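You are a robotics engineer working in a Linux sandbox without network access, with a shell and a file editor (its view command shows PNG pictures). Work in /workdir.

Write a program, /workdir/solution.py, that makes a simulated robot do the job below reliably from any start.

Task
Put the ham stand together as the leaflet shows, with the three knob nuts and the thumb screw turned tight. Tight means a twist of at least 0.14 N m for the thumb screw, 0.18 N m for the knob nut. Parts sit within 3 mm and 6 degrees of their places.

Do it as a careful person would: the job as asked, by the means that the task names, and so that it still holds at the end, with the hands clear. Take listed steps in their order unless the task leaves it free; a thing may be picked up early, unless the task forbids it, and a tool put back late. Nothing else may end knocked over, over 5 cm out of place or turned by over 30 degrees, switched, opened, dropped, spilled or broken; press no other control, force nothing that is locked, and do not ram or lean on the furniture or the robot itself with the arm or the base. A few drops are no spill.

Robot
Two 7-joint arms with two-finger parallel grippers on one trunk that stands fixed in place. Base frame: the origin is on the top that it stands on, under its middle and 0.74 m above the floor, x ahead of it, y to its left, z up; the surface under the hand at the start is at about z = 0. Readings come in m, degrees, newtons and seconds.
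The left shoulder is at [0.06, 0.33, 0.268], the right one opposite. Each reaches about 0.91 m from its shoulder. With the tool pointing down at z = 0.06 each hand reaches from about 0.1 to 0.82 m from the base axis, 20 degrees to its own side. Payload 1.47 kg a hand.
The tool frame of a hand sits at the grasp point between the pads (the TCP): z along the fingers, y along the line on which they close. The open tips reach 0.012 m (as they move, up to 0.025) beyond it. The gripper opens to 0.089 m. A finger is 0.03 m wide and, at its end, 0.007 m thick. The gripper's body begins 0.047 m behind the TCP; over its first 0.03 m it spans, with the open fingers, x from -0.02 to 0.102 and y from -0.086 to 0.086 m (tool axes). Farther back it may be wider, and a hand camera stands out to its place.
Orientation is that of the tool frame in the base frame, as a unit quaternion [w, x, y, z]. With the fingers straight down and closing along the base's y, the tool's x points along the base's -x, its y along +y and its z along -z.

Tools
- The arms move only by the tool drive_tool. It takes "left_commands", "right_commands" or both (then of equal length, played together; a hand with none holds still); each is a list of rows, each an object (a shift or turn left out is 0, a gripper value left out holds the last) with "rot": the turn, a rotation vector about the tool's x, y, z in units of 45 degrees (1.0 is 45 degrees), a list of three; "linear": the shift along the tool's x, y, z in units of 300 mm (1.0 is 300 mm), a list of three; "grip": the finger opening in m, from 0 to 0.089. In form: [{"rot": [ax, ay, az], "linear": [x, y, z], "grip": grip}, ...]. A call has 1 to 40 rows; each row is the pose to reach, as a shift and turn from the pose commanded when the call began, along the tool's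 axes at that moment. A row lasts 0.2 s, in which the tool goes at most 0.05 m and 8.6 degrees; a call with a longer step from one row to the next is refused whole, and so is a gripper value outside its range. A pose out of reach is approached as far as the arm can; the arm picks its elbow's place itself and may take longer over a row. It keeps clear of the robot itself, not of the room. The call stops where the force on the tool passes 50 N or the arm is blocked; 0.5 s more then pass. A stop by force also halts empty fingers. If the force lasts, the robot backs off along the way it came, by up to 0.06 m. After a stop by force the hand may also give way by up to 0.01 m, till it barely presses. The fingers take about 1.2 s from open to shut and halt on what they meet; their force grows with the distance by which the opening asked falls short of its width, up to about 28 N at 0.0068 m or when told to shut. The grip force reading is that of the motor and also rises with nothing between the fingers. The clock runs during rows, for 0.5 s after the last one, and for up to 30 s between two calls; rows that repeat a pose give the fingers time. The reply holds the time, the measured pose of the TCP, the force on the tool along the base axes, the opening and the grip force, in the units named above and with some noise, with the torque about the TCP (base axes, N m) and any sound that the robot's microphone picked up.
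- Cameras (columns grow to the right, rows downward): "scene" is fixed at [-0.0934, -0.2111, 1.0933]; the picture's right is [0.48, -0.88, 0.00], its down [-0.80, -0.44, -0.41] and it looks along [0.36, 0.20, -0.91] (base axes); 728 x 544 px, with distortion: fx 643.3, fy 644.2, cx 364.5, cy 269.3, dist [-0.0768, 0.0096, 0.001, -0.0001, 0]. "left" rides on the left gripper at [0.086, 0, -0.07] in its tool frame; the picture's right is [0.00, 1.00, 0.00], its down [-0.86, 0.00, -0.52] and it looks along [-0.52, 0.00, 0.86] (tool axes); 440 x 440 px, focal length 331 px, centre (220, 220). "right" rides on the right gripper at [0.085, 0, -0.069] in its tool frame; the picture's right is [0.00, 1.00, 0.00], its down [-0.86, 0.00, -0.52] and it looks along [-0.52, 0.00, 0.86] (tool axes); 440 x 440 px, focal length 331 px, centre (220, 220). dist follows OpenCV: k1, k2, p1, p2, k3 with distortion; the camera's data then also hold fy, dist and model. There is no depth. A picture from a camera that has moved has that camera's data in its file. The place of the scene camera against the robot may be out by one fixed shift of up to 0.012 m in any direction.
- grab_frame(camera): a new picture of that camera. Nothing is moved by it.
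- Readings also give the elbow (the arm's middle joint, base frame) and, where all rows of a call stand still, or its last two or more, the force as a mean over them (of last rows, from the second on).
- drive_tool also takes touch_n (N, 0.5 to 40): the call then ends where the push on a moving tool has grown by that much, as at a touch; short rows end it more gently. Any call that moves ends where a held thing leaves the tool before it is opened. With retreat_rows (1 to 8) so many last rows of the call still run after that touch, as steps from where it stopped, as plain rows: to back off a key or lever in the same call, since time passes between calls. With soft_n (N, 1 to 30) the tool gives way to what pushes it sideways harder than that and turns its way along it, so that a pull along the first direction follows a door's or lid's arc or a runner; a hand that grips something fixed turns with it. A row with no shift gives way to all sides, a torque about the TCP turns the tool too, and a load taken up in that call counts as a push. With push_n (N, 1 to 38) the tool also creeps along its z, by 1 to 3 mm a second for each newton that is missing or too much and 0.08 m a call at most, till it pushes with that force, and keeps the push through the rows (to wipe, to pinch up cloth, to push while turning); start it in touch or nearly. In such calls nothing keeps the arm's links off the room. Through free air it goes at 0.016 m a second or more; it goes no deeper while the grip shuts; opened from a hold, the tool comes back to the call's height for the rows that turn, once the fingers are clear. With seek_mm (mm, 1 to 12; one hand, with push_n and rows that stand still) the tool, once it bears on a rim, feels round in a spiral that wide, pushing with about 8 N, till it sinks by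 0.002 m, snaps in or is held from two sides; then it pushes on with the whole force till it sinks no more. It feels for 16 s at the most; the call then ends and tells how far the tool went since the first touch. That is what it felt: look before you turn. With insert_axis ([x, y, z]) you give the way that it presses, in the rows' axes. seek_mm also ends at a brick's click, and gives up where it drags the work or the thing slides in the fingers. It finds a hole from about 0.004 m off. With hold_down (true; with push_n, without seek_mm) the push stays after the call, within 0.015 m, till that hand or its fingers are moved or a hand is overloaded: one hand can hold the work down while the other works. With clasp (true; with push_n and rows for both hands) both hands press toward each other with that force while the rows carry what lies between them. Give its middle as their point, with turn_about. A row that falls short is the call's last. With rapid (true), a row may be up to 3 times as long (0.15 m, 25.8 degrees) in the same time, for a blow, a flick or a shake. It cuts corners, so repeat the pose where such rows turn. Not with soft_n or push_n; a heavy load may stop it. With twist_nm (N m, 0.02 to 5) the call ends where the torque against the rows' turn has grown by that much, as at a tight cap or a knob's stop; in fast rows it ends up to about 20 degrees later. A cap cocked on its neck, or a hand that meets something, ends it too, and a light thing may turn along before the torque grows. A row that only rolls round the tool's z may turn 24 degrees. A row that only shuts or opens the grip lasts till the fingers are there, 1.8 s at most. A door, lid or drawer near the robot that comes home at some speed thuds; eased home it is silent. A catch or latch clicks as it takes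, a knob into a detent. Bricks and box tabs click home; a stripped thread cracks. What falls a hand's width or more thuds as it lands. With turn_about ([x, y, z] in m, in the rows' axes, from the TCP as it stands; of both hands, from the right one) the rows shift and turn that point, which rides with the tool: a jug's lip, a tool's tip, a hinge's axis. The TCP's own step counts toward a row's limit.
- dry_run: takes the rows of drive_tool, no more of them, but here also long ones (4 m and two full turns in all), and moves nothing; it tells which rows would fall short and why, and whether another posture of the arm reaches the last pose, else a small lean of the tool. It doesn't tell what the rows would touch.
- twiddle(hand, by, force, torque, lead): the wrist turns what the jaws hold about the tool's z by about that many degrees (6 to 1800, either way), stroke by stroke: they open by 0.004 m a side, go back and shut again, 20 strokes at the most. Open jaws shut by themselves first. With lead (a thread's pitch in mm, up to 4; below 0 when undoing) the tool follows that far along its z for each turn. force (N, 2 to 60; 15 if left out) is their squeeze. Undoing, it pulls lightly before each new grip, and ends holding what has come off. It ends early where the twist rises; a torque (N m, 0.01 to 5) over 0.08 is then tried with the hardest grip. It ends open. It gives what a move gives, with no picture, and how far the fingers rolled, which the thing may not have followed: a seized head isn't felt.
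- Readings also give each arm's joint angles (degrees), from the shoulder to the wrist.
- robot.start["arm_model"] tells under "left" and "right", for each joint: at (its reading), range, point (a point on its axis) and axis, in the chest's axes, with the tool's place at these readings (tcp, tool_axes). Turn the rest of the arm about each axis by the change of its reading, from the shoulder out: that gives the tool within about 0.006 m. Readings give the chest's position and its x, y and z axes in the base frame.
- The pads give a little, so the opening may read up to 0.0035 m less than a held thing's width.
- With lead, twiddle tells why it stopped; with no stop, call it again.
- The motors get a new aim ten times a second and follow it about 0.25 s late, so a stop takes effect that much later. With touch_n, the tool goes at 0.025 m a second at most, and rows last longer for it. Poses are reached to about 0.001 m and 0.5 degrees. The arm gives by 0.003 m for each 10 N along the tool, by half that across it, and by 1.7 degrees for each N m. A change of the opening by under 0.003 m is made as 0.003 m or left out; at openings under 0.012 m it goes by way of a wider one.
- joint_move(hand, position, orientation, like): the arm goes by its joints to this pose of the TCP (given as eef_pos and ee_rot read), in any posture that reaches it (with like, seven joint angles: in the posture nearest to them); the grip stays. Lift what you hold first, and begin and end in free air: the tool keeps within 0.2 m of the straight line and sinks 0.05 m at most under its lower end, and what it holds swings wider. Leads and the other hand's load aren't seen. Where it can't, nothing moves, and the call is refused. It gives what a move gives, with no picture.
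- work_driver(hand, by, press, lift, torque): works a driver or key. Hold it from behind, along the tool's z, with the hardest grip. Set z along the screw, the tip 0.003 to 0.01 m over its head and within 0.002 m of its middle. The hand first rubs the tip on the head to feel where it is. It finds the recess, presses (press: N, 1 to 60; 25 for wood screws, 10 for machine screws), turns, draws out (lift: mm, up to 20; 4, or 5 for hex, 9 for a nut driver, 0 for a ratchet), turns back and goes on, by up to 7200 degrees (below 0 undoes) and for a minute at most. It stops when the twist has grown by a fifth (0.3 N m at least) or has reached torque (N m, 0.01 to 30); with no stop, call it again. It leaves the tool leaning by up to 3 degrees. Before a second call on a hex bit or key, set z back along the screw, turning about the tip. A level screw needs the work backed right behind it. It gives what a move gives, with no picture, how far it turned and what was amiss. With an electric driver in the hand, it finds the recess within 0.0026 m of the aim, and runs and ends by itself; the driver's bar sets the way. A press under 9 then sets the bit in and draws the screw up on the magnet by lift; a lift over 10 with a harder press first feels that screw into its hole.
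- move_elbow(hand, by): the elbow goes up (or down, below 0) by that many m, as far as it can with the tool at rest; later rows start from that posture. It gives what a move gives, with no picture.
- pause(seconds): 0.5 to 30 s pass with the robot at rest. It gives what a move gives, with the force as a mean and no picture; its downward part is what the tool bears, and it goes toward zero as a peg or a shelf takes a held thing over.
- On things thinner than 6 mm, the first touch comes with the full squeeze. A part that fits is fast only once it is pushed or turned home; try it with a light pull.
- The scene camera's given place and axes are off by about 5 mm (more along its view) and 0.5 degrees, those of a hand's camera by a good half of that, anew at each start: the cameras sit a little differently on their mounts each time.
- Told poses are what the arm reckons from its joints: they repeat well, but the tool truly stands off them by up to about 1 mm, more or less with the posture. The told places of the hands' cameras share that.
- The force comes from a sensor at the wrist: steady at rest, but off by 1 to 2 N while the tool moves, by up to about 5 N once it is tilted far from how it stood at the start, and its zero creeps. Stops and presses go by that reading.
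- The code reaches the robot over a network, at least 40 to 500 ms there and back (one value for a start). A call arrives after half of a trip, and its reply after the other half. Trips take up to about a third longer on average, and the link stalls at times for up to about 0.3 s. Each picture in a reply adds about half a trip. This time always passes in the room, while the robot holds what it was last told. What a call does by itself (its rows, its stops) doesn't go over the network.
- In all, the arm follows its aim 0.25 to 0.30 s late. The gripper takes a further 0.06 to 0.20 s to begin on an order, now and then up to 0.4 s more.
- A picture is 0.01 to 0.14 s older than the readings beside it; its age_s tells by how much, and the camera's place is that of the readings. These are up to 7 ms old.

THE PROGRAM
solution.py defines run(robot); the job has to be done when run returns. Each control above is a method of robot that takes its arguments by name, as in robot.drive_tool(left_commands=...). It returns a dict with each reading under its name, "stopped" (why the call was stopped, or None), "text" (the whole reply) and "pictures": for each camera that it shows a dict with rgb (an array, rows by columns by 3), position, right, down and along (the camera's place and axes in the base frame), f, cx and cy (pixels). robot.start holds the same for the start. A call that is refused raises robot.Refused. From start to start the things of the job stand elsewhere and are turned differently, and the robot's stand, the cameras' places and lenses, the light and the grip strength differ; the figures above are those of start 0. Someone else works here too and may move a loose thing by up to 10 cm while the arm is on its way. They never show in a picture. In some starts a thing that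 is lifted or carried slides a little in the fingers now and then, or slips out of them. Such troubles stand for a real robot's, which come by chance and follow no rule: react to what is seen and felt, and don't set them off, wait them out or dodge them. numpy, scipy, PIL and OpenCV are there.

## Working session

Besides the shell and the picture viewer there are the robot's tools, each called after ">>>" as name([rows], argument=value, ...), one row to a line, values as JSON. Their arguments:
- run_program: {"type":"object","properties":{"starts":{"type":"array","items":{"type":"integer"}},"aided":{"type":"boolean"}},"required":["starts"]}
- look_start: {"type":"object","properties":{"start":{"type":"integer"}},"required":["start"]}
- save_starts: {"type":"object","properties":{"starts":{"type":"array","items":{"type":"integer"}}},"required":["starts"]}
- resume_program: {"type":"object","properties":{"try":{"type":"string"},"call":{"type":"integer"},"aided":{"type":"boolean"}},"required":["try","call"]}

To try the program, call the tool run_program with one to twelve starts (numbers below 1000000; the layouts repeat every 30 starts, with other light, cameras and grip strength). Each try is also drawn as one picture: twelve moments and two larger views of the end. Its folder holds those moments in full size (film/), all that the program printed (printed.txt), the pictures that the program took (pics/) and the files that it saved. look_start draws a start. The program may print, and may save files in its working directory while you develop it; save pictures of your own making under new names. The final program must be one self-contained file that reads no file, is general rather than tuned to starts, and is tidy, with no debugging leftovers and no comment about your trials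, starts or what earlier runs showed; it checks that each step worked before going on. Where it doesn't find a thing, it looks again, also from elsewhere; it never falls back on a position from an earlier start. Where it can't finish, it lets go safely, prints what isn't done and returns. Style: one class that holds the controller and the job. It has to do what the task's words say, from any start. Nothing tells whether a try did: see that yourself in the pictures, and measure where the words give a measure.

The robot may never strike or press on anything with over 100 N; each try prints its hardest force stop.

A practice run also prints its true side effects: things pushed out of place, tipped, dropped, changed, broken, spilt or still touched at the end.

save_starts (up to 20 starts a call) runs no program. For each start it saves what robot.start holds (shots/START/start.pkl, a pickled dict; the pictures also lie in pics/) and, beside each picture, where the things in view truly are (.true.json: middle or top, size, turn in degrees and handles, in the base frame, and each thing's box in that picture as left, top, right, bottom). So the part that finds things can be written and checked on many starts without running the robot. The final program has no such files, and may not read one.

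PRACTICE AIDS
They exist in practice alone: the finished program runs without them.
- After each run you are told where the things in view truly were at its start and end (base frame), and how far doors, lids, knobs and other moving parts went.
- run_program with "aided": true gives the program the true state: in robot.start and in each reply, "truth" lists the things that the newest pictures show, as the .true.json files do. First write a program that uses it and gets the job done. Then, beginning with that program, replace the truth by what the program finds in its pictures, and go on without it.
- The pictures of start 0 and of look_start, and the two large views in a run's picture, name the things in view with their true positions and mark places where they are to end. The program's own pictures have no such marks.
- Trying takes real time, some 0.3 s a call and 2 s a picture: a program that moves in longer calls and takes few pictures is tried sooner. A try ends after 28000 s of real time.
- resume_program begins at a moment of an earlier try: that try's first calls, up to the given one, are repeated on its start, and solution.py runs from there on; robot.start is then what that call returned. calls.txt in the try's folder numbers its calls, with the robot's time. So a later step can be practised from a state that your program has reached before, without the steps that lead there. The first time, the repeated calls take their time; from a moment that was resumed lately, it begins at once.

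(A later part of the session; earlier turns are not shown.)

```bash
            shoulder = min((arm.shoulder for arm in self.arms.values()), key=lambda one: np.linalg.norm(one - point))
            costs += 3 * (np.linalg.norm(spots[:, :2] - shoulder[:2], axis=1) - 0.47) ** 2 * 3 + 0.1 * np.linalg.norm(spots - point, axis=1)
        chosen = []
        while np.isfinite(costs.min()) and len(chosen) < 5:
            chosen.append(spots[costs.argmin()])
            costs[np.linalg.norm(spots - chosen[-1], axis=1) < 0.08] = np.inf
        return chosen

    def detour(self, part, step):
        """A plan that sets the part down on the table where it can be gripped better, with the pose there."""
        spots, second_best = self.free_spots(part, self.seat(step)[:3, 3]), None
        turns = 12 if step.twist else part.shape.turns
        for rest in sorted(part.shape.rests, key=lambda one: -one[2, 2]):
            goals = np.array([shift(*spot) @ turn(z=yaw) @ rest @ turn(z=360 * k / turns) for spot in spots
                              for yaw in range(0, 360, 30) for k in range(1 if rest[2, 2] > 0.99 else turns)])
            for plan in (self.plans(part, part.pose, goals, LIFT) if spots else [])[:12:3]:
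                plan.pose = goals[plan.goal]
                if self.plans(part, plan.pose, self.seats(step), step.entry + LIFT):
                    return plan
                second_best = second_best or plan
        if not second_best:
            raise RuntimeError(f"no hand can move the {part.kind}")
        return second_best

    # ----------------------------------------------------------------------------------- handling

    def pick(self, part, plan):
        """Takes the part, looking at it from above and again before the fingers close."""
        self.take_turn(plan.hand)
        grip, planned = plan.grip, part.pose
        self.travel(part.pose @ grip.pose @ shift(z=-HOVER), opening_for(grip.width))
        views = [self.look()]
        self.resight(part, views, spread(3, 3, 0.5, 0.2, 0.2, 4), spread(4, 4, 4, 8, 8, 8))
        if apart(planned @ grip.pose, part.pose @ grip.pose)[0] > 0.008:
            raise RuntimeError(f"the {part.kind} lies otherwise than was planned for")
        target = part.pose @ grip.pose
        self.move(target @ shift(z=-0.035))
        try:
            if self.feel(target, 8):
                part.lost = True
                raise RuntimeError(f"the fingers met something on their way to the {part.kind}")
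            self.resight(part, [self.look()], spread(1.5, 1.5, 0.3, 0.2, 0.2, 1.5))
            off = inverse(self.tool()) @ part.pose @ grip.pose
            if np.linalg.norm(off[:3, 3]) > 0.0015:
                self.move(part.pose @ grip.pose)
            self.fingers(max(0.0, grip.width - 0.011))
            if not -0.005 < self.reading("width") - grip.width < 0.004:
                self.fingers(opening_for(grip.width))
                part.lost = True
                raise RuntimeError(f"the fingers did not close on the {part.kind}")
        except RuntimeError:
            self.move(target @ shift(z=-HOVER))
            raise
        part.grip = squared_up(grip, inverse(part.pose) @ self.tool())
        self.held = part
        self.go(line(self.tool(), shift(z=self.lift_for(part)) @ self.tool(), 0.02))
        part.entry = 0.0

    def resight(self, part, views, unsure, wider=None):
        pose = self.sighted(part, views, unsure, wider=wider)
        if pose is None:
            part.lost = True
            raise RuntimeError(f"the {part.kind} is not where it was")
        part.pose = pose

    def let_go(self):
        part, self.held = self.held, None
        return part

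    def release(self):
        """Opens the fingers a little and draws the hand back."""
        part = self.let_go()
        self.fingers(min(part.grip.width + 0.012, WIDEST))
        self.go(line(self.tool(), self.tool() @ shift(z=-HOVER * 0.7), 0.02))
        return part

    def sight_held(self, view):
        """Notes how the held part sits in the fingers."""
        part, rider = self.held, view.riders[1]
        pivot = view.tool @ shift(*moved(inverse(part.grip.pose), part.grip.point))
        pose = self.sighted(rider, [view], spread(0.7, 0.3, 0.4, 0.3, 0.4, 0.4), pivot, spread(4, 0.5, 4, 0.7, 7, 0.7))
        if pose is None:
            raise RuntimeError(f"the {part.kind} is not seen in the fingers")
        rider.pose, part.grip.pose = pose, inverse(pose) @ view.tool
        part.pose = self.tool() @ inverse(part.grip.pose)

    def sight_seat(self, step, views):
        """Notes where the board is, and the part that takes the next one."""
        board, bearer = self.mounted["board"], self.mounted[step.on]
        pose = self.sighted(board, views, spread(1.5, 1.5, 0.3, 0.05, 0.05, 0.5), wider=spread(8, 8, 0.3, 0.05, 0.05, 3))
        if pose is None:
            board.lost = True
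            raise RuntimeError("the board is not where it was")
        self.shift_stand(pose)
        if bearer is not board:
            pose = self.sighted(bearer, views, spread(0.7, 0.7, 0.3, 0.7, 0.7, 2))
            bearer.pose = bearer.pose if pose is None else pose

    def put_down(self, pose):
        """Sets the held part down on the table."""
        self.travel(shift(z=LIFT) @ pose @ self.held.grip.pose)
        self.sight_held(self.look())
        target = pose @ self.held.grip.pose
        self.move(shift(z=0.012) @ target)
        self.feel(shift(z=-0.006) @ target, 2.5, 0.018)
        self.release()

    def set_in(self, step, way):
        """Brings the held part over its seat, lines it up by eye, and lowers it by touch."""
        def target(height):
            return shift(z=height) @ self.seats(step)[way] @ self.held.grip.pose

        views = []
        for height, lead in ((step.entry + LIFT, self.travel), (step.entry + 0.008, self.move)):
            lead(target(height))
            views.append(self.look())
            self.sight_held(views[-1])
            self.sight_seat(step, views)
        self.move(target(step.entry + 0.004))
        self.feel(target(step.entry - 0.005), 6, 0.01) or self.feel(target(-0.003), 6, 0.006)
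        enough = step.entry - 0.003 if step.twist else 0.0015
        for _ in range(2):
            if self.above(step) > enough:
                axis = self.tool()[2, :3] * -1
                self.drive([self.tool()] * 3, push_n=10, seek_mm=4, insert_axis=axis.tolist())
        if self.above(step) > enough:
            self.move(shift(z=step.entry + 0.02 - self.above(step)) @ self.tool())
            raise RuntimeError(f"the {step.name} did not go in")

    def above(self, step):
        """How far the held part is above its seat."""
        return (inverse(self.seat(step)) @ self.held.pose)[2, 3]

    def check_seated(self, step, part, views):
        """Makes sure by eye that the part sits at its seat."""
        self.resight(part, views, spread(1, 1, 1, 0.7, 0.7, 20 if step.twist else 2), spread(3, 3, 5, 5, 5, 20 if step.twist else 6))
        distance, angle = self.misfit(step, part)
        if distance > 0.0025 or angle > 5:
            part.entry = step.entry
            raise RuntimeError(f"the {step.name} sits {distance / MM:.1f} mm and {angle:.0f} degrees off")

    def misfit(self, step, part):
        off = inverse(self.seat(step)) @ part.pose
        angle = math.degrees(math.acos(min(1.0, off[2, 2]))) if step.twist else min(apart(seat, part.pose)[1] for seat in self.seats(step))
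        return np.linalg.norm(off[:3, 3]), angle

    # ------------------------------------------------------------------------------------ turning

    def arc(self, step, part):
        """The hand and the upright poses, in the tightening sense, through which it can turn the knob."""
        grip = grips_of(step.kind)[0]
        middle = moved(self.seat(step), grip.point) + (0, 0, finger_reach(grip.width) - 0.005)
        poses = np.array([shift(*middle) @ turn(z=-yaw) @ DOWN for yaw in np.arange(0, 360, 7.5)])
        arcs = []
        for hand in HANDS:
            costs = self.access(hand, poses, hand_balls(grip.width, grip.width + 0.012), self.things(part), 0, step.entry + 0.02)
            start, length = longest_run(np.where(costs < 1.5, costs, np.inf), 22)
            arcs.append((min(length, 13) + 4 * (hand == self.hand) * (length > 5), hand, np.roll(poses, -start, 0)[:length]))
        _, hand, poses = max(arcs, key=lambda arc: arc[0])
        if len(poses) < 4:
            raise RuntimeError(f"no hand has room to turn the {step.name}")
        return hand, list(poses)

    def twist(self):
        """The torque with which the hand at rest tightens."""
        self.call("pause", seconds=0.5)
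        return -self.reading("torque")[2]

    def screw_down(self, step, part):
        """Runs the knob down its thread stroke by stroke, then turns it tight."""
        hand, arc = self.arc(step, part)
        shut, loose = 0.02, 0.039
        self.take_turn(hand)
        self.travel(shift(z=step.entry + 0.02) @ arc[0], loose + 0.004)
        self.sight_seat(step, [self.look()])
        hand, arc = self.arc(step, part)
        if self.feel(arc[0], 8):
            raise RuntimeError(f"the fingers met something on their way to the {step.name}")
        idle = self.twist()
        onward = arc[3::3] + arc[-1:] * ((len(arc) - 1) % 3 > 0)
        backward = [*onward[-2::-1], arc[0]]
        cycle = [(arc[0], shut), *[(pose, None) for pose in onward], (arc[-1], loose), *[(pose, None) for pose in backward]]
        stroke, count = 7.5 * (len(arc) - 1), max(1, 40 // len(cycle))
        for _ in range(math.ceil(360 * 1.3 * step.entry / 0.00125 / stroke / count)):
            if self.drive(*map(list, zip(*cycle * count)), twist_nm=0.1):
                break
        else:
            self.move(shift(z=HOVER) @ self.tool())
            raise RuntimeError(f"the {step.name} turns without end")
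        reached = 0.0
        for _ in range(6):
            self.fingers(loose)
            self.go(line(self.tool(), arc[0], swing=8))
            self.fingers(shut)
            while reached < step.twist and apart(self.tool(), arc[-1])[1] > 4:
                self.drive(line(self.tool(), arc[-1], swing=2)[:20], twist_nm=max(0.05, step.twist + 0.02 - max(self.twist() - idle, 0)))
                reached = self.twist() - idle
            if reached >= step.twist:
                break
        self.fingers(loose + 0.004)
        self.go(line(self.tool(), shift(z=step.entry + 0.04) @ self.tool(), 0.02))
        part.pose = self.seat(step)
        if reached < step.twist:
            raise RuntimeError(f"the {step.name} does not get tight")

    # -------------------------------------------------------------------------------------- steps

    def advance(self, step):
        """One go at a step, from however things stand. Tells whether the part is now mounted."""
        for thing in self.things():
            if getattr(thing, "lost", False) and any(thing is one for one in self.things()):
                self.find(thing)
        if not self.parts(step.kind):
            self.survey()
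        parts = [self.held] if self.held else self.parts(step.kind)
        if not parts:
            raise RuntimeError(f"no {step.kind} is to be seen")
        parts.sort(key=lambda part: np.linalg.norm(part.pose[:3, 3] - self.seat(step)[:3, 3]))
        rise = step.entry + LIFT
        for part in parts:
            plans = self.plans(part, part.pose, self.seats(step), rise)
            if plans:
                break
        else:
            part = parts[0]
            plan = self.detour(part, step)
            if not self.held:
                self.pick(part, plan)
            self.put_down(plan.pose)
            return False
        if not self.held:
            self.pick(part, plans[0])
        self.set_in(step, plans[0].goal)
        self.release()
        if step.twist:
            self.screw_down(step, part)
        self.check_seated(step, part, [self.look()])
        part.pose = part.pose @ turn(z=-round(heading(inverse(self.seat(step)) @ part.pose) * part.shape.turns / 360) * 360 / part.shape.turns)
        self.loose = [other for other in self.loose if other is not part]
        self.mounted[step.name] = part
        return True

    def mount(self, step):
        self.balked = []
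        for _ in range(TRIES):
            try:
                if self.advance(step):
                    return True
            except RuntimeError as trouble:
                print(f"{step.name}: {trouble}")
        return False

    def work(self):
        self.unfold()
        self.survey()
        for step in STEPS:
            if not self.mount(step):
                break
        self.park()
        missing = [step.name for step in STEPS if step.name not in self.mounted]
        print("Not done: " + ", ".join(missing) if missing else "The ham stand is put together.")


def run(robot):
    HamStand(robot).work()
E
cat > dev/fake.py <<'E'
# offline planning test: kinematic robot, perfect sight
exec(open('/workdir/dev/data.py').read()); src('a_geometry','b_shapes','c_vision','d_arms','e_job')
def layout(n):
    for d in SURVEYS:
        if int(d.split('start')[1])%30==n: return survey(d)[2]
    T={}
    for c in('scene','left','right'):
        j=json.load(open(f'/workdir/shots/{n}/pics/000_{c}.true.json')); j=j if isinstance(j,list) else j['things']
        for t in j: T[(t['name'],tuple(t['centre']))]=t
    return list(T.values())
class Fake(HamStand):
    def __init__(s,n):
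        st=pickle.load(open(f'/workdir/shots/{n}/start.pkl','rb')); super().__init__(Record(start=dict(st),Refused=KeyError)); s.n=n; s.t=0; s.ev=[]
        s.j=[i for i,d in enumerate(SURVEYS) if int(d.split('start')[1])%30==n][0]
    def put(s,h,P):
        x,y,z,w=Rotation.from_matrix(P[:3,:3]).as_quat(); s.state[h+'_eef_pos']=P[:3,3]; s.state[h+'_ee_rot']=[w,x,y,z]; s.state[h+'_joint angles']=postures(s.arms[h],P[None])[0][0]
    def call(s,c,**k):
        s.state['stopped']=None; h=s.hand; s.t+=0.8
        if c=='joint_move': s.put(k['hand'],quatpose(k['position'],k['orientation'])); s.t+=3
        if c=='drive_tool':
            base=s.tool(); last=base; rows=k[h+'_commands']; assert 1<=len(rows)<=40; Ps=[]
            for r in rows:
                P=base@shift(*np.array(r['linear'])*.3)@turn(*np.array(r['rot'])*45); d,a=apart(last,P); rv=rotation_vector(inverse(last)@P)
                assert d<=.05 and (a<=8.6 or (a<=24 and np.hypot(*rv[:2])<1)),(d,a); last=P; s.t+=.2; Ps.append(P)
                if 'grip' in r: s.state[h+'_width']=r['grip']+0.011*(r['grip']<s.state[h+'_width']-.005 and len(rows)==1); s.t+=.7*(d<1e-6)
            if 'touch_n' in k and s.held: last=shift(z=.003)@last
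            q,st=postures(s.arms[h],np.array(Ps))
            if not np.isfinite(st).all(): s.ev.append('!IK')
            s.put(h,last)
        if s.held: s.held.pose=s.tool()@inverse(s.held.grip.pose)
    def check_hold(s): pass
    def look(s): return Record(told=s.tool())
    def take_stock(s,views):
        K,_=pickle.load(open(f'/workdir/tmp/known{s.j}.pkl','rb')); s.outline=np.array([[-.1,-.9],[.75,-.9],[.75,.9],[-.1,.9]]); n=0
        for k,P in K[3:]:
            t=Record(kind=k,shape=SHAPES[k],pose=P,lost=False); n+=k=='nut'
            r=min(t.shape.rests,key=lambda r:abs(r[2,2]-P[2,2])) 
            if r[2,2]>.99: t.pose=shift(*P[:2,3],round(P[2,3]/.002)*.002*(k in('arm','hoop')or P[2,3]>.003))@turn(z=heading(P))
            if k=='board': s.shift_stand(t.pose)
            elif k in('leaflet','tray','rack'): s.fixtures.append(t)
            elif k!='nut' or n<4: s.loose.append(t)
        return True
    def sighted(s,t,*a,**k): return t.pose
    def sight_held(s,v): pass
    def pick(s,part,plan):
        s.ev.append(f"{part.kind[:3]}:{plan.hand[0]}{lean(part.pose@plan.grip.pose):.0f}"+(f"w{plan.grip.width*1000:.0f}" if part.kind in('dish','cradle') else '')); super().pick(part,plan)
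    def set_in(s,step,way):
        s.ev[-1]+=f">{lean(s.seats(step)[way]@s.held.grip.pose):.0f}"; super().set_in(step,way)
    def put_down(s,pose): s.ev[-1]+=f">table{math.degrees(math.acos(min(1,pose[2,2]))):.0f}"; super().put_down(pose); 
    def screw_down(s,step,part):
        hand,arc=s.arc(step,part); s.ev[-1]+=f"/{hand[0]}{7.5*(len(arc)-1):.0f}"; s.take_turn(hand); s.travel(shift(z=step.entry+.02)@arc[0],.043); part.pose=s.seat(step)
if __name__=='__main__':
    for n in eval(sys.argv[1]):
        if n in (9,17,19,21): continue
        t=time.time(); f=Fake(n); f.work(); print(n,f'{f.t:.0f}s cpu{time.time()-t:.0f}',' '.join(f.ev),flush=True)
E
export OMP_NUM_THREADS=1 OPENBLAS_NUM_THREADS=1; python3 dev/fake.py '[0,2]'
```

```text
Traceback (most recent call last):
  File "/workdir/dev/fake.py", line 55, in <module>
    t=time.time(); f=Fake(n); f.work(); print(n,f'{f.t:.0f}s cpu{time.time()-t:.0f}',' '.join(f.ev),flush=True)
                     ~~~~^^^
  File "/workdir/dev/fake.py", line 14, in __init__
    s.j=[i for i,d in enumerate(SURVEYS) if int(d.split('start')[1])%30==n][0]
                                                ^^^^^^^
AttributeError: 'tuple' object has no attribute 'split'
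```

```bash
cd /workdir; ls; ls src dev; wc -l src/*.py; cat src/e_job.py
```

```text
dev
pics
runs
shots
solution.py
src
start0
tmp
dev:
base.py
c1.py
c2.py
c3.py
c4.py
c5.py
c6.py
data.py
e1.py
e2.py
e3.py
e4.py
e5.py
e6.py
e7.py
fake.py
k1.py
kin.py
m1.py
m2.py
m3.py
meas.py
ov.py
sheet.py
v1.py
v2.py
v3.py
v4.py
v5.py
v6.py
v7.py

src:
a_geometry.py
b_shapes.py
c_vision.py
d_arms.py
e_job.py
   84 src/a_geometry.py
  190 src/b_shapes.py
  356 src/c_vision.py
  152 src/d_arms.py
  641 src/e_job.py
 1423 total
# ---------------------------------------------------------------------------------------- the job

def step(name, kind, on, seat, entry, twist=0.0):
    """A step of the leaflet: the part sits at seat in the frame of what it is on, entry below where they first meet."""
    return Record(name=name, kind=kind, on=on, seat=shift(*np.array(seat) * MM), entry=entry * MM, twist=twist)


STEPS = (step("column", "column", "board", (-135, 0, 26), 17),
         step("first knob nut of the column", "nut", "board", (*STUDS[0], 31), 12, 0.28),
         step("second knob nut of the column", "nut", "board", (*STUDS[1], 31), 12, 0.28),
         step("cradle block", "block", "board", (90, 0, 26), 32),
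         step("knob nut of the cradle block", "nut", "board", (*STUDS[2], 46), 12, 0.28),
         step("swivel cradle", "cradle", "cradle block", (45, 0, 1), 19),
         step("square arm", "arm", "column", (0, 0, 5), 80),
         step("hoop", "hoop", "square arm", (0, 0, 99), 26),
         step("thumb screw", "screw", "hoop", (0, 0, 95), 19, 0.23),
         step("drip dish", "dish", "board", (-45, 0, 18), 8))
RACK = {"arm": shift(-0.05, 0, 0.004) @ turn(z=90), "hoop": shift(0.035, 0, 0.006) @ turn(z=90)}
SEARCH_ORDER = ("column", "hoop", "block", "dish", "cradle", "arm", "screw", "nut")
SURVEYS = ((0.42, (-60, -25, 10, 45)), (0.32, (-80, -40, 0, 40, 80)), (0.5, (-45, -10, 25, 60)))
HOVER = 0.09  # how far back from a grip the hand first looks at the part
LIFT = 0.05
TRIES = 8


class HamStand:
    """Finds the parts and mounts them in the leaflet's order. One hand works while the other is parked."""

    def __init__(self, robot):
        self.robot, self.state = robot, robot.start
        chest = np.array(self.state["chest position"])
        self.arms = {hand: arm_from(self.state["arm_model"][hand], chest) for hand in HANDS}
        self.cameras = {hand: Record(mount=inverse(self.tool(hand)) @ picture_pose(self.state["pictures"][hand]),
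                                     error=EYE, table=None) for hand in HANDS}
        self.own = [Record(kind="pole", shape=SHAPES["pole"], pose=EYE)]
        self.own += [Record(kind="mount", shape=SHAPES["mount"], pose=shift(*arm.shoulder[:2])) for arm in self.arms.values()]
        self.fixtures, self.loose, self.mounted = [], [], {}
        self.hand, self.held, self.outline = "left", None, None
        self.balked = []
        self.done = []

    # ------------------------------------------------------------------------------------- moving

    def tool(self, hand=None):
        hand = hand or self.hand
        w, x, y, z = self.state[hand + "_ee_rot"]
        return frame(Rotation.from_quat([x, y, z, w]).as_matrix().T, self.state[hand + "_eef_pos"])

    def reading(self, name):
        return np.array(self.state[f"{self.hand}_{name}"])

    def call(self, control, **arguments):
        try:
            self.state = getattr(self.robot, control)(**arguments)
        except self.robot.Refused as refusal:
            raise RuntimeError(f"the robot refused a move: {refusal}") from None
        if self.held:
            self.held.pose = self.tool() @ inverse(self.held.grip.pose)

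    def drive(self, poses, grips=None, **options):
        """Leads the working hand through these poses, a row each. Tells why it stopped early, if it did."""
        base, sent = self.tool(), 0
        while sent < len(poses):
            rows = []
            for k in range(sent, min(sent + 40, len(poses))):
                change = inverse(base) @ poses[k]
                spin = rotation_vector(change)
                if np.linalg.norm(spin) > 172:
                    break
                rows.append({"rot": (spin / 45).tolist(), "linear": (change[:3, 3] / 0.3).tolist()})
                if grips and grips[k] is not None:
                    rows[-1]["grip"] = float(grips[k])
            self.call("drive_tool", **{self.hand + "_commands": rows}, **options)
            self.check_hold()
            if self.state["stopped"]:
                return self.state["stopped"]
            sent += len(rows)
            base = poses[sent - 1]
        return None

    def check_hold(self):
        if self.held and (self.reading("width") < self.held.grip.width - 0.007 or "left the" in (self.state["stopped"] or "")):
            part = self.let_go()
            part.lost = True
            raise RuntimeError(f"the {part.kind} slipped out of the fingers")

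    def go(self, poses, opening=None):
        """Moves through free air, and makes sure that the hand has arrived."""
        stopped = self.drive([*poses, poses[-1]], [opening] + [None] * len(poses))
        distance, angle = apart(self.tool(), poses[-1])
        if stopped or distance > 0.005 or angle > 3:
            self.balked.append((self.hand, poses[-1]))
            raise RuntimeError(f"the {self.hand} hand fell short of a pose: {stopped or 'out of reach'}")

    def move(self, pose):
        self.go(line(self.tool(), pose))

    def feel(self, pose, force, slow=0.004):
        """Goes straight to a pose, gently over the last part of the way. Tells whether it touched something."""
        start = self.tool()
        distance = apart(start, pose)[0]
        near = between(start, pose, 100)[int(99 * max(0.0, 1 - slow / max(distance, 1e-6)))]
        return bool(self.drive(line(start, near, 0.005) + line(near, pose, 0.0012) + [pose], touch_n=force))

    def fingers(self, opening):
        self.drive([self.tool()], [opening])

    def things(self, *but):
        everything = [*self.own, *self.fixtures, *self.mounted.values(), *self.loose]
        return [thing for thing in everything if thing is not self.held and not any(thing is one for one in but)]

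    def balls(self, opening=None):
        """The balls that cover the working hand and what it holds."""
        width = round(float(self.reading("width")), 3)
        balls = np.vstack([hand_balls(one, one) for one in {width, opening or width}])
        if self.held:
            edges = self.held.shape.edges[:, :3]
            points = moved(inverse(self.held.grip.pose), edges[::max(1, len(edges) // 60)])
            balls = np.vstack([balls, np.c_[points, np.full(len(points), 0.003)]])
        return balls

    def route(self, goal, opening):
        """The best way to a pose: straight up, over by the joints, and straight down."""
        arm, balls, things = self.arms[self.hand], self.balls(opening), self.things()
        ends = np.array([self.tool(), goal])
        best, least = None, np.inf
        for height in sorted({*ends[:, 2, 3], 0.0, *np.arange(0.12, 0.56, 0.04)}):
            tops = []
            for end in ends:
                inward = unit(np.r_[arm.shoulder[:2] - end[:2, 3], 0])
                rise = max(0.0, height - end[2, 3])
                choices = np.array([shift(*inward * pull * rise + (0, 0, rise)) @ end for pull in (0, 0.3, 0.6, 1, -0.5)])
                tops.append(choices[np.argmax(np.isfinite(postures(arm, choices)[1]))])
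            joints, strain = postures(arm, np.array(tops))
            if not np.isfinite(strain[tops[0][2, 3] <= ends[0, 2, 3] + 1e-6 and 1 or 0:]).all():
                continue
            rows = line(ends[0], tops[0]) + sweep(arm, *joints) + line(tops[1], goal)
            rows = [row for row, last in zip(rows, [ends[0], *rows]) if not np.allclose(row, last, atol=1e-4)] or [goal]
            fine = np.array([ends[0], *[pose for last, row in zip([ends[0], *rows], rows) for pose in between(last, row, 2)]])
            room = clearance(arm, postures(arm, fine)[0], balls, things)
            gone = np.r_[0, np.cumsum(np.linalg.norm(np.diff(fine[:, :3, 3], axis=0), axis=1))]
            wanted = np.minimum(0.025, np.minimum(room[0] + 0.15 * gone, room[-1] + 0.15 * (gone[-1] - gone)) - 0.002)
            cost = len(rows) + 3000 * max(0.0, (wanted - room).max())
            if cost < least and (room > np.minimum(wanted, 0.008) - 0.002).all():
                best, least = rows, cost
            if least < len(rows) + 1:
                break
        if best is None:
            self.balked.append((self.hand, goal))
            raise RuntimeError(f"no free way for the {self.hand} hand")
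        return best

    def travel(self, goal, opening=None):
        self.go(self.route(goal, opening), opening)
        if abs(self.reading("joint angles")[2]) > 20:
            self.call("move_elbow", hand=self.hand, by=0.1)

    def outlook(self, hand, reach, bearing):
        """The pose from which a hand sees the table round its shoulder; a bearing above 0 is outward."""
        arm = self.arms[hand]
        return (shift(*arm.shoulder[:2], 0.55) @ turn(z=bearing * np.sign(arm.shoulder[1])) @ shift(reach) @ turn(z=180)
                @ turn(y=23) @ DOWN @ shift(*-self.cameras[hand].mount[:3, 3]))

    def park(self):
        self.travel(self.outlook(self.hand, 0.42, 45))

    def take_turn(self, hand):
        if hand != self.hand:
            self.park()
            self.hand = hand

    def unfold(self):
        """Brings both arms into the elbow-up posture that all later moves keep."""
        for hand, bearing in (("right", 45), ("left", -25)):
            pose = self.outlook(hand, 0.42, bearing)
            x, y, z, w = Rotation.from_matrix(pose[:3, :3]).as_quat().tolist()
            self.call("joint_move", hand=hand, position=pose[:3, 3].tolist(), orientation=[w, x, y, z],
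                      like=postures(self.arms[hand], pose[None])[0][0].tolist())

    # ------------------------------------------------------------------------------------ looking

    def look(self):
        picture = self.robot.grab_frame(camera=self.hand)["pictures"][self.hand]
        view = new_view(picture, self.cameras[self.hand], self.reading("eef_pos"), float(self.reading("width")))
        if self.held:
            view.riders.append(Record(shape=self.held.shape, pose=view.tool @ inverse(self.held.grip.pose)))
        return view

    def survey(self):
        """Finds everything on the table anew, and looks again from elsewhere while something is missing."""
        views = []
        for reach, bearings in SURVEYS:
            for hand in sorted(HANDS, key=lambda one: one != self.hand):
                first = not views or hand == self.hand
                self.take_turn(hand)
                for bearing in bearings if first else bearings[::-1]:
                    self.travel(self.outlook(hand, reach, bearing), WIDEST)
                    views.append(self.look())
            if self.take_stock(views):
                return

    def take_stock(self, views):
        """Lists what these views show. Tells whether nothing is missing."""
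        first = not self.fixtures
        by_camera = [[view for view in views if view.camera is camera] for camera in self.cameras.values()]
        for own in by_camera:
            own[0].camera.table = table_light(own)
        self.outline = table_outline(table_map(views))
        self.fixtures, self.loose = [], []
        board = searched("board", views, self.own, self.outline)
        if not board:
            return False
        self.shift_stand(board.pose)
        for kind in ("leaflet", "tray", "rack"):
            self.fixtures += filter(None, [searched(kind, views, self.things(), self.outline)])
        for own in by_camera if first else ():
            calibrate(own, [board, *self.fixtures])
        wanted = [step.kind for step in STEPS if step.name not in self.mounted]
        self.loose = [part for part in self.racked(views) if part.kind in wanted]
        for kind in SEARCH_ORDER:
            for _ in range(wanted.count(kind) - len(self.parts(kind))):
                self.loose += filter(None, [searched(kind, views, self.things(), self.outline)])
        for own in by_camera if first else ():
            calibrate(own, [board, *self.fixtures, *self.loose])
        self.shift_stand(fitted(self.mounted["board"], views, self.things(), spread(3, 3, 0.3, 0.05, 0.05, 1)).pose)
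        for thing in self.fixtures + self.loose:
            thing.pose = fitted(thing, views, self.things(), spread(3, 3, 1, 0.2, 0.2, 2)).pose
            thing.lost = False
        return len(self.loose) == len(wanted) and len(self.fixtures) == 3

    def racked(self, views):
        """The parts that stand in the rack, whichever way round it is."""
        ways = [[]]
        for rack, flip in itertools.product([thing for thing in self.fixtures if thing.kind == "rack"], (0, 180)):
            guesses = {kind: Record(shape=SHAPES[kind], pose=rack.pose @ turn(z=flip) @ slot) for kind, slot in RACK.items()}
            fits = [Record(**vars(fitted(guess, views, self.things(), spread(3, 3, 1, 0.5, 0.5, 2))), kind=kind)
                    for kind, guess in guesses.items()]
            ways.append([fit for fit in fits if fit.support > 0.6])
        return max(ways, key=lambda fits: sum(fit.support for fit in fits))

    def parts(self, kind):
        return [part for part in self.loose if part.kind == kind]

    def shift_stand(self, pose):
        """Notes that the board, with all that is on it, has this pose."""
        board = self.mounted.setdefault("board", Record(kind="board", shape=SHAPES["board"], pose=pose))
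        change = pose @ inverse(board.pose)
        for thing in self.mounted.values():
            thing.pose = change @ thing.pose

    def sighted(self, thing, views, unsure, pivot=None, wider=None):
        """The thing's pose in these views if they show it about where it should be, else None.

        A pose farther off, within wider, is believed only if it fits clearly better.
        """
        fit = fitted(thing, views, self.things(), unsure, pivot)
        if wider is not None:
            other = fitted(thing, views, self.things(), wider, pivot)
            fit = other if other.support > fit.support + 0.08 else fit
        return fit.pose if fit.support > 0.5 and fit.length > 40 else None

    def vantage(self, point, height, views=()):
        """Goes to where the camera looks down on a point, from another side than in these views."""
        poses = np.array([shift(*point) @ turn(z=yaw) @ DOWN @ shift(slant * height - 0.086, 0, 0.07 - height)
                          for yaw in range(0, 360, 20) for slant in (0.45, 0.8)])
        eyes = (poses @ self.cameras[self.hand].mount)[:, :3, 3]
        dislike = np.array([3 * hidden(point[None] + (0, 0, 0.03), eye, self.things())[0] + 0.3 * (k % 2)
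                            + sum(4 * math.exp(-np.linalg.norm(eye - view.told[:3, 3]) / 0.08) for view in views)
                            for k, eye in enumerate(eyes)])
< truncated lines 324-396 >
...ost_lean) + taking
                    costs += self.roll_cost(hand, pose, goals, grips)
                    found += [Record(cost=row.min(), hand=hand, grip=grips[row.argmin()], goal=k)
                              for k, row in enumerate(costs) if np.isfinite(row.min())]
            if found:
                return sorted(found, key=lambda plan: plan.cost)
        return []

    def roll_cost(self, hand, pose, goals, grips):
        """A little more for plans that turn the wrist far."""
        holds = np.array([grip.pose for grip in grips])
        taking = postures(self.arms[hand], pose @ holds)[0][:, 6]
        placing = postures(self.arms[hand], (goals[:, None] @ holds).reshape(-1, 4, 4))[0][:, 6].reshape(len(goals), -1)
        return (np.abs(placing - taking) + np.abs(taking - self.state[hand + "_joint angles"][6])) / 800

    def lift_for(self, part):
        return getattr(part, "entry", 0.0) + LIFT

    def seat(self, step):
        return self.mounted[step.on].pose @ step.seat

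    def seats(self, step):
        """The poses in which the part sits right."""
        turns = 24 if step.twist else SHAPES[step.kind].turns
        return np.array([self.seat(step) @ turn(z=360 * k / turns) for k in range(turns)])

    def free_spots(self, part, towards):
        """Spots of the table with room for the part, within easy reach of the shoulders nearest to it and to a point."""
        spots = np.array(list(itertools.product(np.arange(0.1, 0.7, 0.03), np.arange(-0.7, 0.7, 0.03), [0.0])))
        room = np.array([cv2.pointPolygonTest(self.outline.astype(np.float32), (x, y), True) - 0.05 for x, y, _ in spots])
        for thing in self.things(part):
            local = moved(inverse(thing.pose), spots)
            room = np.minimum(room, np.linalg.norm(local - np.clip(local, thing.shape.corners.min(0), thing.shape.corners.max(0)), axis=1))
        costs = np.where(room > part.shape.radius + 0.012, 0.3 * np.exp(-np.abs(room - part.shape.radius) / 0.05), np.inf)
        for point in (part.pose[:3, 3], towards):
            shoulder = min((arm.shoulder for arm in self.arms.values()), key=lambda one: np.linalg.norm(one - point))
            costs += 3 * (np.linalg.norm(spots[:, :2] - shoulder[:2], axis=1) - 0.47) ** 2 * 3 + 0.1 * np.linalg.norm(spots - point, axis=1)
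        chosen = []
        while np.isfinite(costs.min()) and len(chosen) < 5:
            chosen.append(spots[costs.argmin()])
            costs[np.linalg.norm(spots - chosen[-1], axis=1) < 0.08] = np.inf
        return chosen

    def detour(self, part, step):
        """A plan that sets the part down on the table where it can be gripped better, with the pose there."""
        spots, second_best = self.free_spots(part, self.seat(step)[:3, 3]), None
        turns = 12 if step.twist else part.shape.turns
        for rest in sorted(part.shape.rests, key=lambda one: -one[2, 2]):
            goals = np.array([shift(*spot) @ turn(z=yaw) @ rest @ turn(z=360 * k / turns) for spot in spots
                              for yaw in range(0, 360, 30) for k in range(1 if rest[2, 2] > 0.99 else turns)])
            for plan in (self.plans(part, part.pose, goals, LIFT) if spots else [])[:12:3]:
                plan.pose = goals[plan.goal]
                if self.plans(part, plan.pose, self.seats(step), step.entry + LIFT):
                    return plan
                second_best = second_best or plan
        if not second_best:
            raise RuntimeError(f"no hand can move the {part.kind}")
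        return second_best

    # ----------------------------------------------------------------------------------- handling

    def pick(self, part, plan):
        """Takes the part, looking at it from above and again before the fingers close."""
        self.take_turn(plan.hand)
        grip, planned = plan.grip, part.pose
        self.travel(part.pose @ grip.pose @ shift(z=-HOVER), opening_for(grip.width))
        views = [self.look()]
        self.resight(part, views, spread(3, 3, 0.5, 0.2, 0.2, 4), spread(4, 4, 4, 8, 8, 8))
        if apart(planned @ grip.pose, part.pose @ grip.pose)[0] > 0.008:
            raise RuntimeError(f"the {part.kind} lies otherwise than was planned for")
        target = part.pose @ grip.pose
        self.move(target @ shift(z=-0.035))
        try:
            if self.feel(target, 8):
                part.lost = True
                raise RuntimeError(f"the fingers met something on their way to the {part.kind}")
            self.resight(part, [self.look()], spread(1.5, 1.5, 0.3, 0.2, 0.2, 1.5))
            off = inverse(self.tool()) @ part.pose @ grip.pose
            if np.linalg.norm(off[:3, 3]) > 0.0015:
                self.move(part.pose @ grip.pose)
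            self.fingers(max(0.0, grip.width - 0.011))
            if not -0.005 < self.reading("width") - grip.width < 0.004:
                self.fingers(opening_for(grip.width))
                part.lost = True
                raise RuntimeError(f"the fingers did not close on the {part.kind}")
        except RuntimeError:
            self.move(target @ shift(z=-HOVER))
            raise
        part.grip = squared_up(grip, inverse(part.pose) @ self.tool())
        self.held = part
        self.go(line(self.tool(), shift(z=self.lift_for(part)) @ self.tool(), 0.02))
        part.entry = 0.0

    def resight(self, part, views, unsure, wider=None):
        pose = self.sighted(part, views, unsure, wider=wider)
        if pose is None:
            part.lost = True
            raise RuntimeError(f"the {part.kind} is not where it was")
        part.pose = pose

    def let_go(self):
        part, self.held = self.held, None
        return part

    def release(self):
        """Opens the fingers a little and draws the hand back."""
        part = self.let_go()
        self.fingers(min(part.grip.width + 0.012, WIDEST))
        self.go(line(self.tool(), self.tool() @ shift(z=-HOVER * 0.7), 0.02))
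        return part

    def sight_held(self, view):
        """Notes how the held part sits in the fingers."""
        part, rider = self.held, view.riders[1]
        pivot = view.tool @ shift(*moved(inverse(part.grip.pose), part.grip.point))
        pose = self.sighted(rider, [view], spread(0.7, 0.3, 0.4, 0.3, 0.4, 0.4), pivot, spread(4, 0.5, 4, 0.7, 7, 0.7))
        if pose is None:
            raise RuntimeError(f"the {part.kind} is not seen in the fingers")
        rider.pose, part.grip.pose = pose, inverse(pose) @ view.tool
        part.pose = self.tool() @ inverse(part.grip.pose)

    def sight_seat(self, step, views):
        """Notes where the board is, and the part that takes the next one."""
        board, bearer = self.mounted["board"], self.mounted[step.on]
        pose = self.sighted(board, views, spread(1.5, 1.5, 0.3, 0.05, 0.05, 0.5), wider=spread(8, 8, 0.3, 0.05, 0.05, 3))
        if pose is None:
            board.lost = True
            raise RuntimeError("the board is not where it was")
        self.shift_stand(pose)
        if bearer is not board:
            pose = self.sighted(bearer, views, spread(0.7, 0.7, 0.3, 0.7, 0.7, 2))
            bearer.pose = bearer.pose if pose is None else pose

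    def put_down(self, pose):
        """Sets the held part down on the table."""
        self.travel(shift(z=LIFT) @ pose @ self.held.grip.pose)
        self.sight_held(self.look())
        target = pose @ self.held.grip.pose
        self.move(shift(z=0.012) @ target)
        self.feel(shift(z=-0.006) @ target, 2.5, 0.018)
        self.release()

    def set_in(self, step, way):
        """Brings the held part over its seat, lines it up by eye, and lowers it by touch."""
        def target(height):
            return shift(z=height) @ self.seats(step)[way] @ self.held.grip.pose

        views = []
        for height, lead in ((step.entry + LIFT, self.travel), (step.entry + 0.008, self.move)):
            lead(target(height))
            views.append(self.look())
            self.sight_held(views[-1])
            self.sight_seat(step, views)
        self.move(target(step.entry + 0.004))
        self.feel(target(step.entry - 0.005), 6, 0.01) or self.feel(target(-0.003), 6, 0.006)
        enough = step.entry - 0.003 if step.twist else 0.0015
        for _ in range(2):
            if self.above(step) > enough:
                axis = self.tool()[2, :3] * -1
                self.drive([self.tool()] * 3, push_n=10, seek_mm=4, insert_axis=axis.tolist())
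        if self.above(step) > enough:
            self.move(shift(z=step.entry + 0.02 - self.above(step)) @ self.tool())
            raise RuntimeError(f"the {step.name} did not go in")

    def above(self, step):
        """How far the held part is above its seat."""
        return (inverse(self.seat(step)) @ self.held.pose)[2, 3]

    def check_seated(self, step, part, views):
        """Makes sure by eye that the part sits at its seat."""
        self.resight(part, views, spread(1, 1, 1, 0.7, 0.7, 20 if step.twist else 2), spread(3, 3, 5, 5, 5, 20 if step.twist else 6))
        distance, angle = self.misfit(step, part)
        if distance > 0.0025 or angle > 5:
            part.entry = step.entry
            raise RuntimeError(f"the {step.name} sits {distance / MM:.1f} mm and {angle:.0f} degrees off")

    def misfit(self, step, part):
        off = inverse(self.seat(step)) @ part.pose
        angle = math.degrees(math.acos(min(1.0, off[2, 2]))) if step.twist else min(apart(seat, part.pose)[1] for seat in self.seats(step))
        return np.linalg.norm(off[:3, 3]), angle

    # ------------------------------------------------------------------------------------ turning

    def arc(self, step, part):
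        """The hand and the upright poses, in the tightening sense, through which it can turn the knob."""
        grip = grips_of(step.kind)[0]
        middle = moved(self.seat(step), grip.point) + (0, 0, finger_reach(grip.width) - 0.005)
        poses = np.array([shift(*middle) @ turn(z=-yaw) @ DOWN for yaw in np.arange(0, 360, 7.5)])
        arcs = []
        for hand in HANDS:
            costs = self.access(hand, poses, hand_balls(grip.width, grip.width + 0.012), self.things(part), 0, step.entry + 0.02)
            start, length = longest_run(np.where(costs < 1.5, costs, np.inf), 22)
            arcs.append((min(length, 13) + 4 * (hand == self.hand) * (length > 5), hand, np.roll(poses, -start, 0)[:length]))
        _, hand, poses = max(arcs, key=lambda arc: arc[0])
        if len(poses) < 4:
            raise RuntimeError(f"no hand has room to turn the {step.name}")
        return hand, list(poses)

    def twist(self):
        """The torque with which the hand at rest tightens."""
        self.call("pause", seconds=0.5)
        return -self.reading("torque")[2]

    def screw_down(self, step, part):
        """Runs the knob down its thread stroke by stroke, then turns it tight."""
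        hand, arc = self.arc(step, part)
        shut, loose = 0.02, 0.039
        self.take_turn(hand)
        self.travel(shift(z=step.entry + 0.02) @ arc[0], loose + 0.004)
        self.sight_seat(step, [self.look()])
        hand, arc = self.arc(step, part)
        if self.feel(arc[0], 8):
            raise RuntimeError(f"the fingers met something on their way to the {step.name}")
        idle = self.twist()
        onward = arc[3::3] + arc[-1:] * ((len(arc) - 1) % 3 > 0)
        backward = [*onward[-2::-1], arc[0]]
        cycle = [(arc[0], shut), *[(pose, None) for pose in onward], (arc[-1], loose), *[(pose, None) for pose in backward]]
        stroke, count = 7.5 * (len(arc) - 1), max(1, 40 // len(cycle))
        for _ in range(math.ceil(360 * 1.3 * step.entry / 0.00125 / stroke / count)):
            if self.drive(*map(list, zip(*cycle * count)), twist_nm=0.1):
                break
        else:
            self.move(shift(z=HOVER) @ self.tool())
            raise RuntimeError(f"the {step.name} turns without end")
        reached = 0.0
        for _ in range(6):
            self.fingers(loose)
            self.go(line(self.tool(), arc[0], swing=8))
            self.fingers(shut)
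            while reached < step.twist and apart(self.tool(), arc[-1])[1] > 4:
                self.drive(line(self.tool(), arc[-1], swing=2)[:20], twist_nm=max(0.05, step.twist + 0.02 - max(self.twist() - idle, 0)))
                reached = self.twist() - idle
            if reached >= step.twist:
                break
        self.fingers(loose + 0.004)
        self.go(line(self.tool(), shift(z=step.entry + 0.04) @ self.tool(), 0.02))
        part.pose = self.seat(step)
        if reached < step.twist:
            raise RuntimeError(f"the {step.name} does not get tight")

    # -------------------------------------------------------------------------------------- steps

    def advance(self, step):
        """One go at a step, from however things stand. Tells whether the part is now mounted."""
        for thing in self.things():
            if getattr(thing, "lost", False) and any(thing is one for one in self.things()):
                self.find(thing)
        if not self.parts(step.kind):
            self.survey()
        parts = [self.held] if self.held else self.parts(step.kind)
        if not parts:
            raise RuntimeError(f"no {step.kind} is to be seen")
        parts.sort(key=lambda part: np.linalg.norm(part.pose[:3, 3] - self.seat(step)[:3, 3]))
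        rise = step.entry + LIFT
        for part in parts:
            plans = self.plans(part, part.pose, self.seats(step), rise)
            if plans:
                break
        else:
            part = parts[0]
            plan = self.detour(part, step)
            if not self.held:
                self.pick(part, plan)
            self.put_down(plan.pose)
            return False
        if not self.held:
            self.pick(part, plans[0])
        self.set_in(step, plans[0].goal)
        self.release()
        if step.twist:
            self.screw_down(step, part)
        self.check_seated(step, part, [self.look()])
        part.pose = part.pose @ turn(z=-round(heading(inverse(self.seat(step)) @ part.pose) * part.shape.turns / 360) * 360 / part.shape.turns)
        self.loose = [other for other in self.loose if other is not part]
        self.mounted[step.name] = part
        return True

    def mount(self, step):
        self.balked = []
        for _ in range(TRIES):
            try:
                if self.advance(step):
                    return True
            except RuntimeError as trouble:
                print(f"{step.name}: {trouble}")
        return False

    def work(self):
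        self.unfold()
        self.survey()
        for step in STEPS:
            if not self.mount(step):
                break
        self.park()
        missing = [step.name for step in STEPS if step.name not in self.mounted]
        print("Not done: " + ", ".join(missing) if missing else "The ham stand is put together.")


def run(robot):
    HamStand(robot).work()
```

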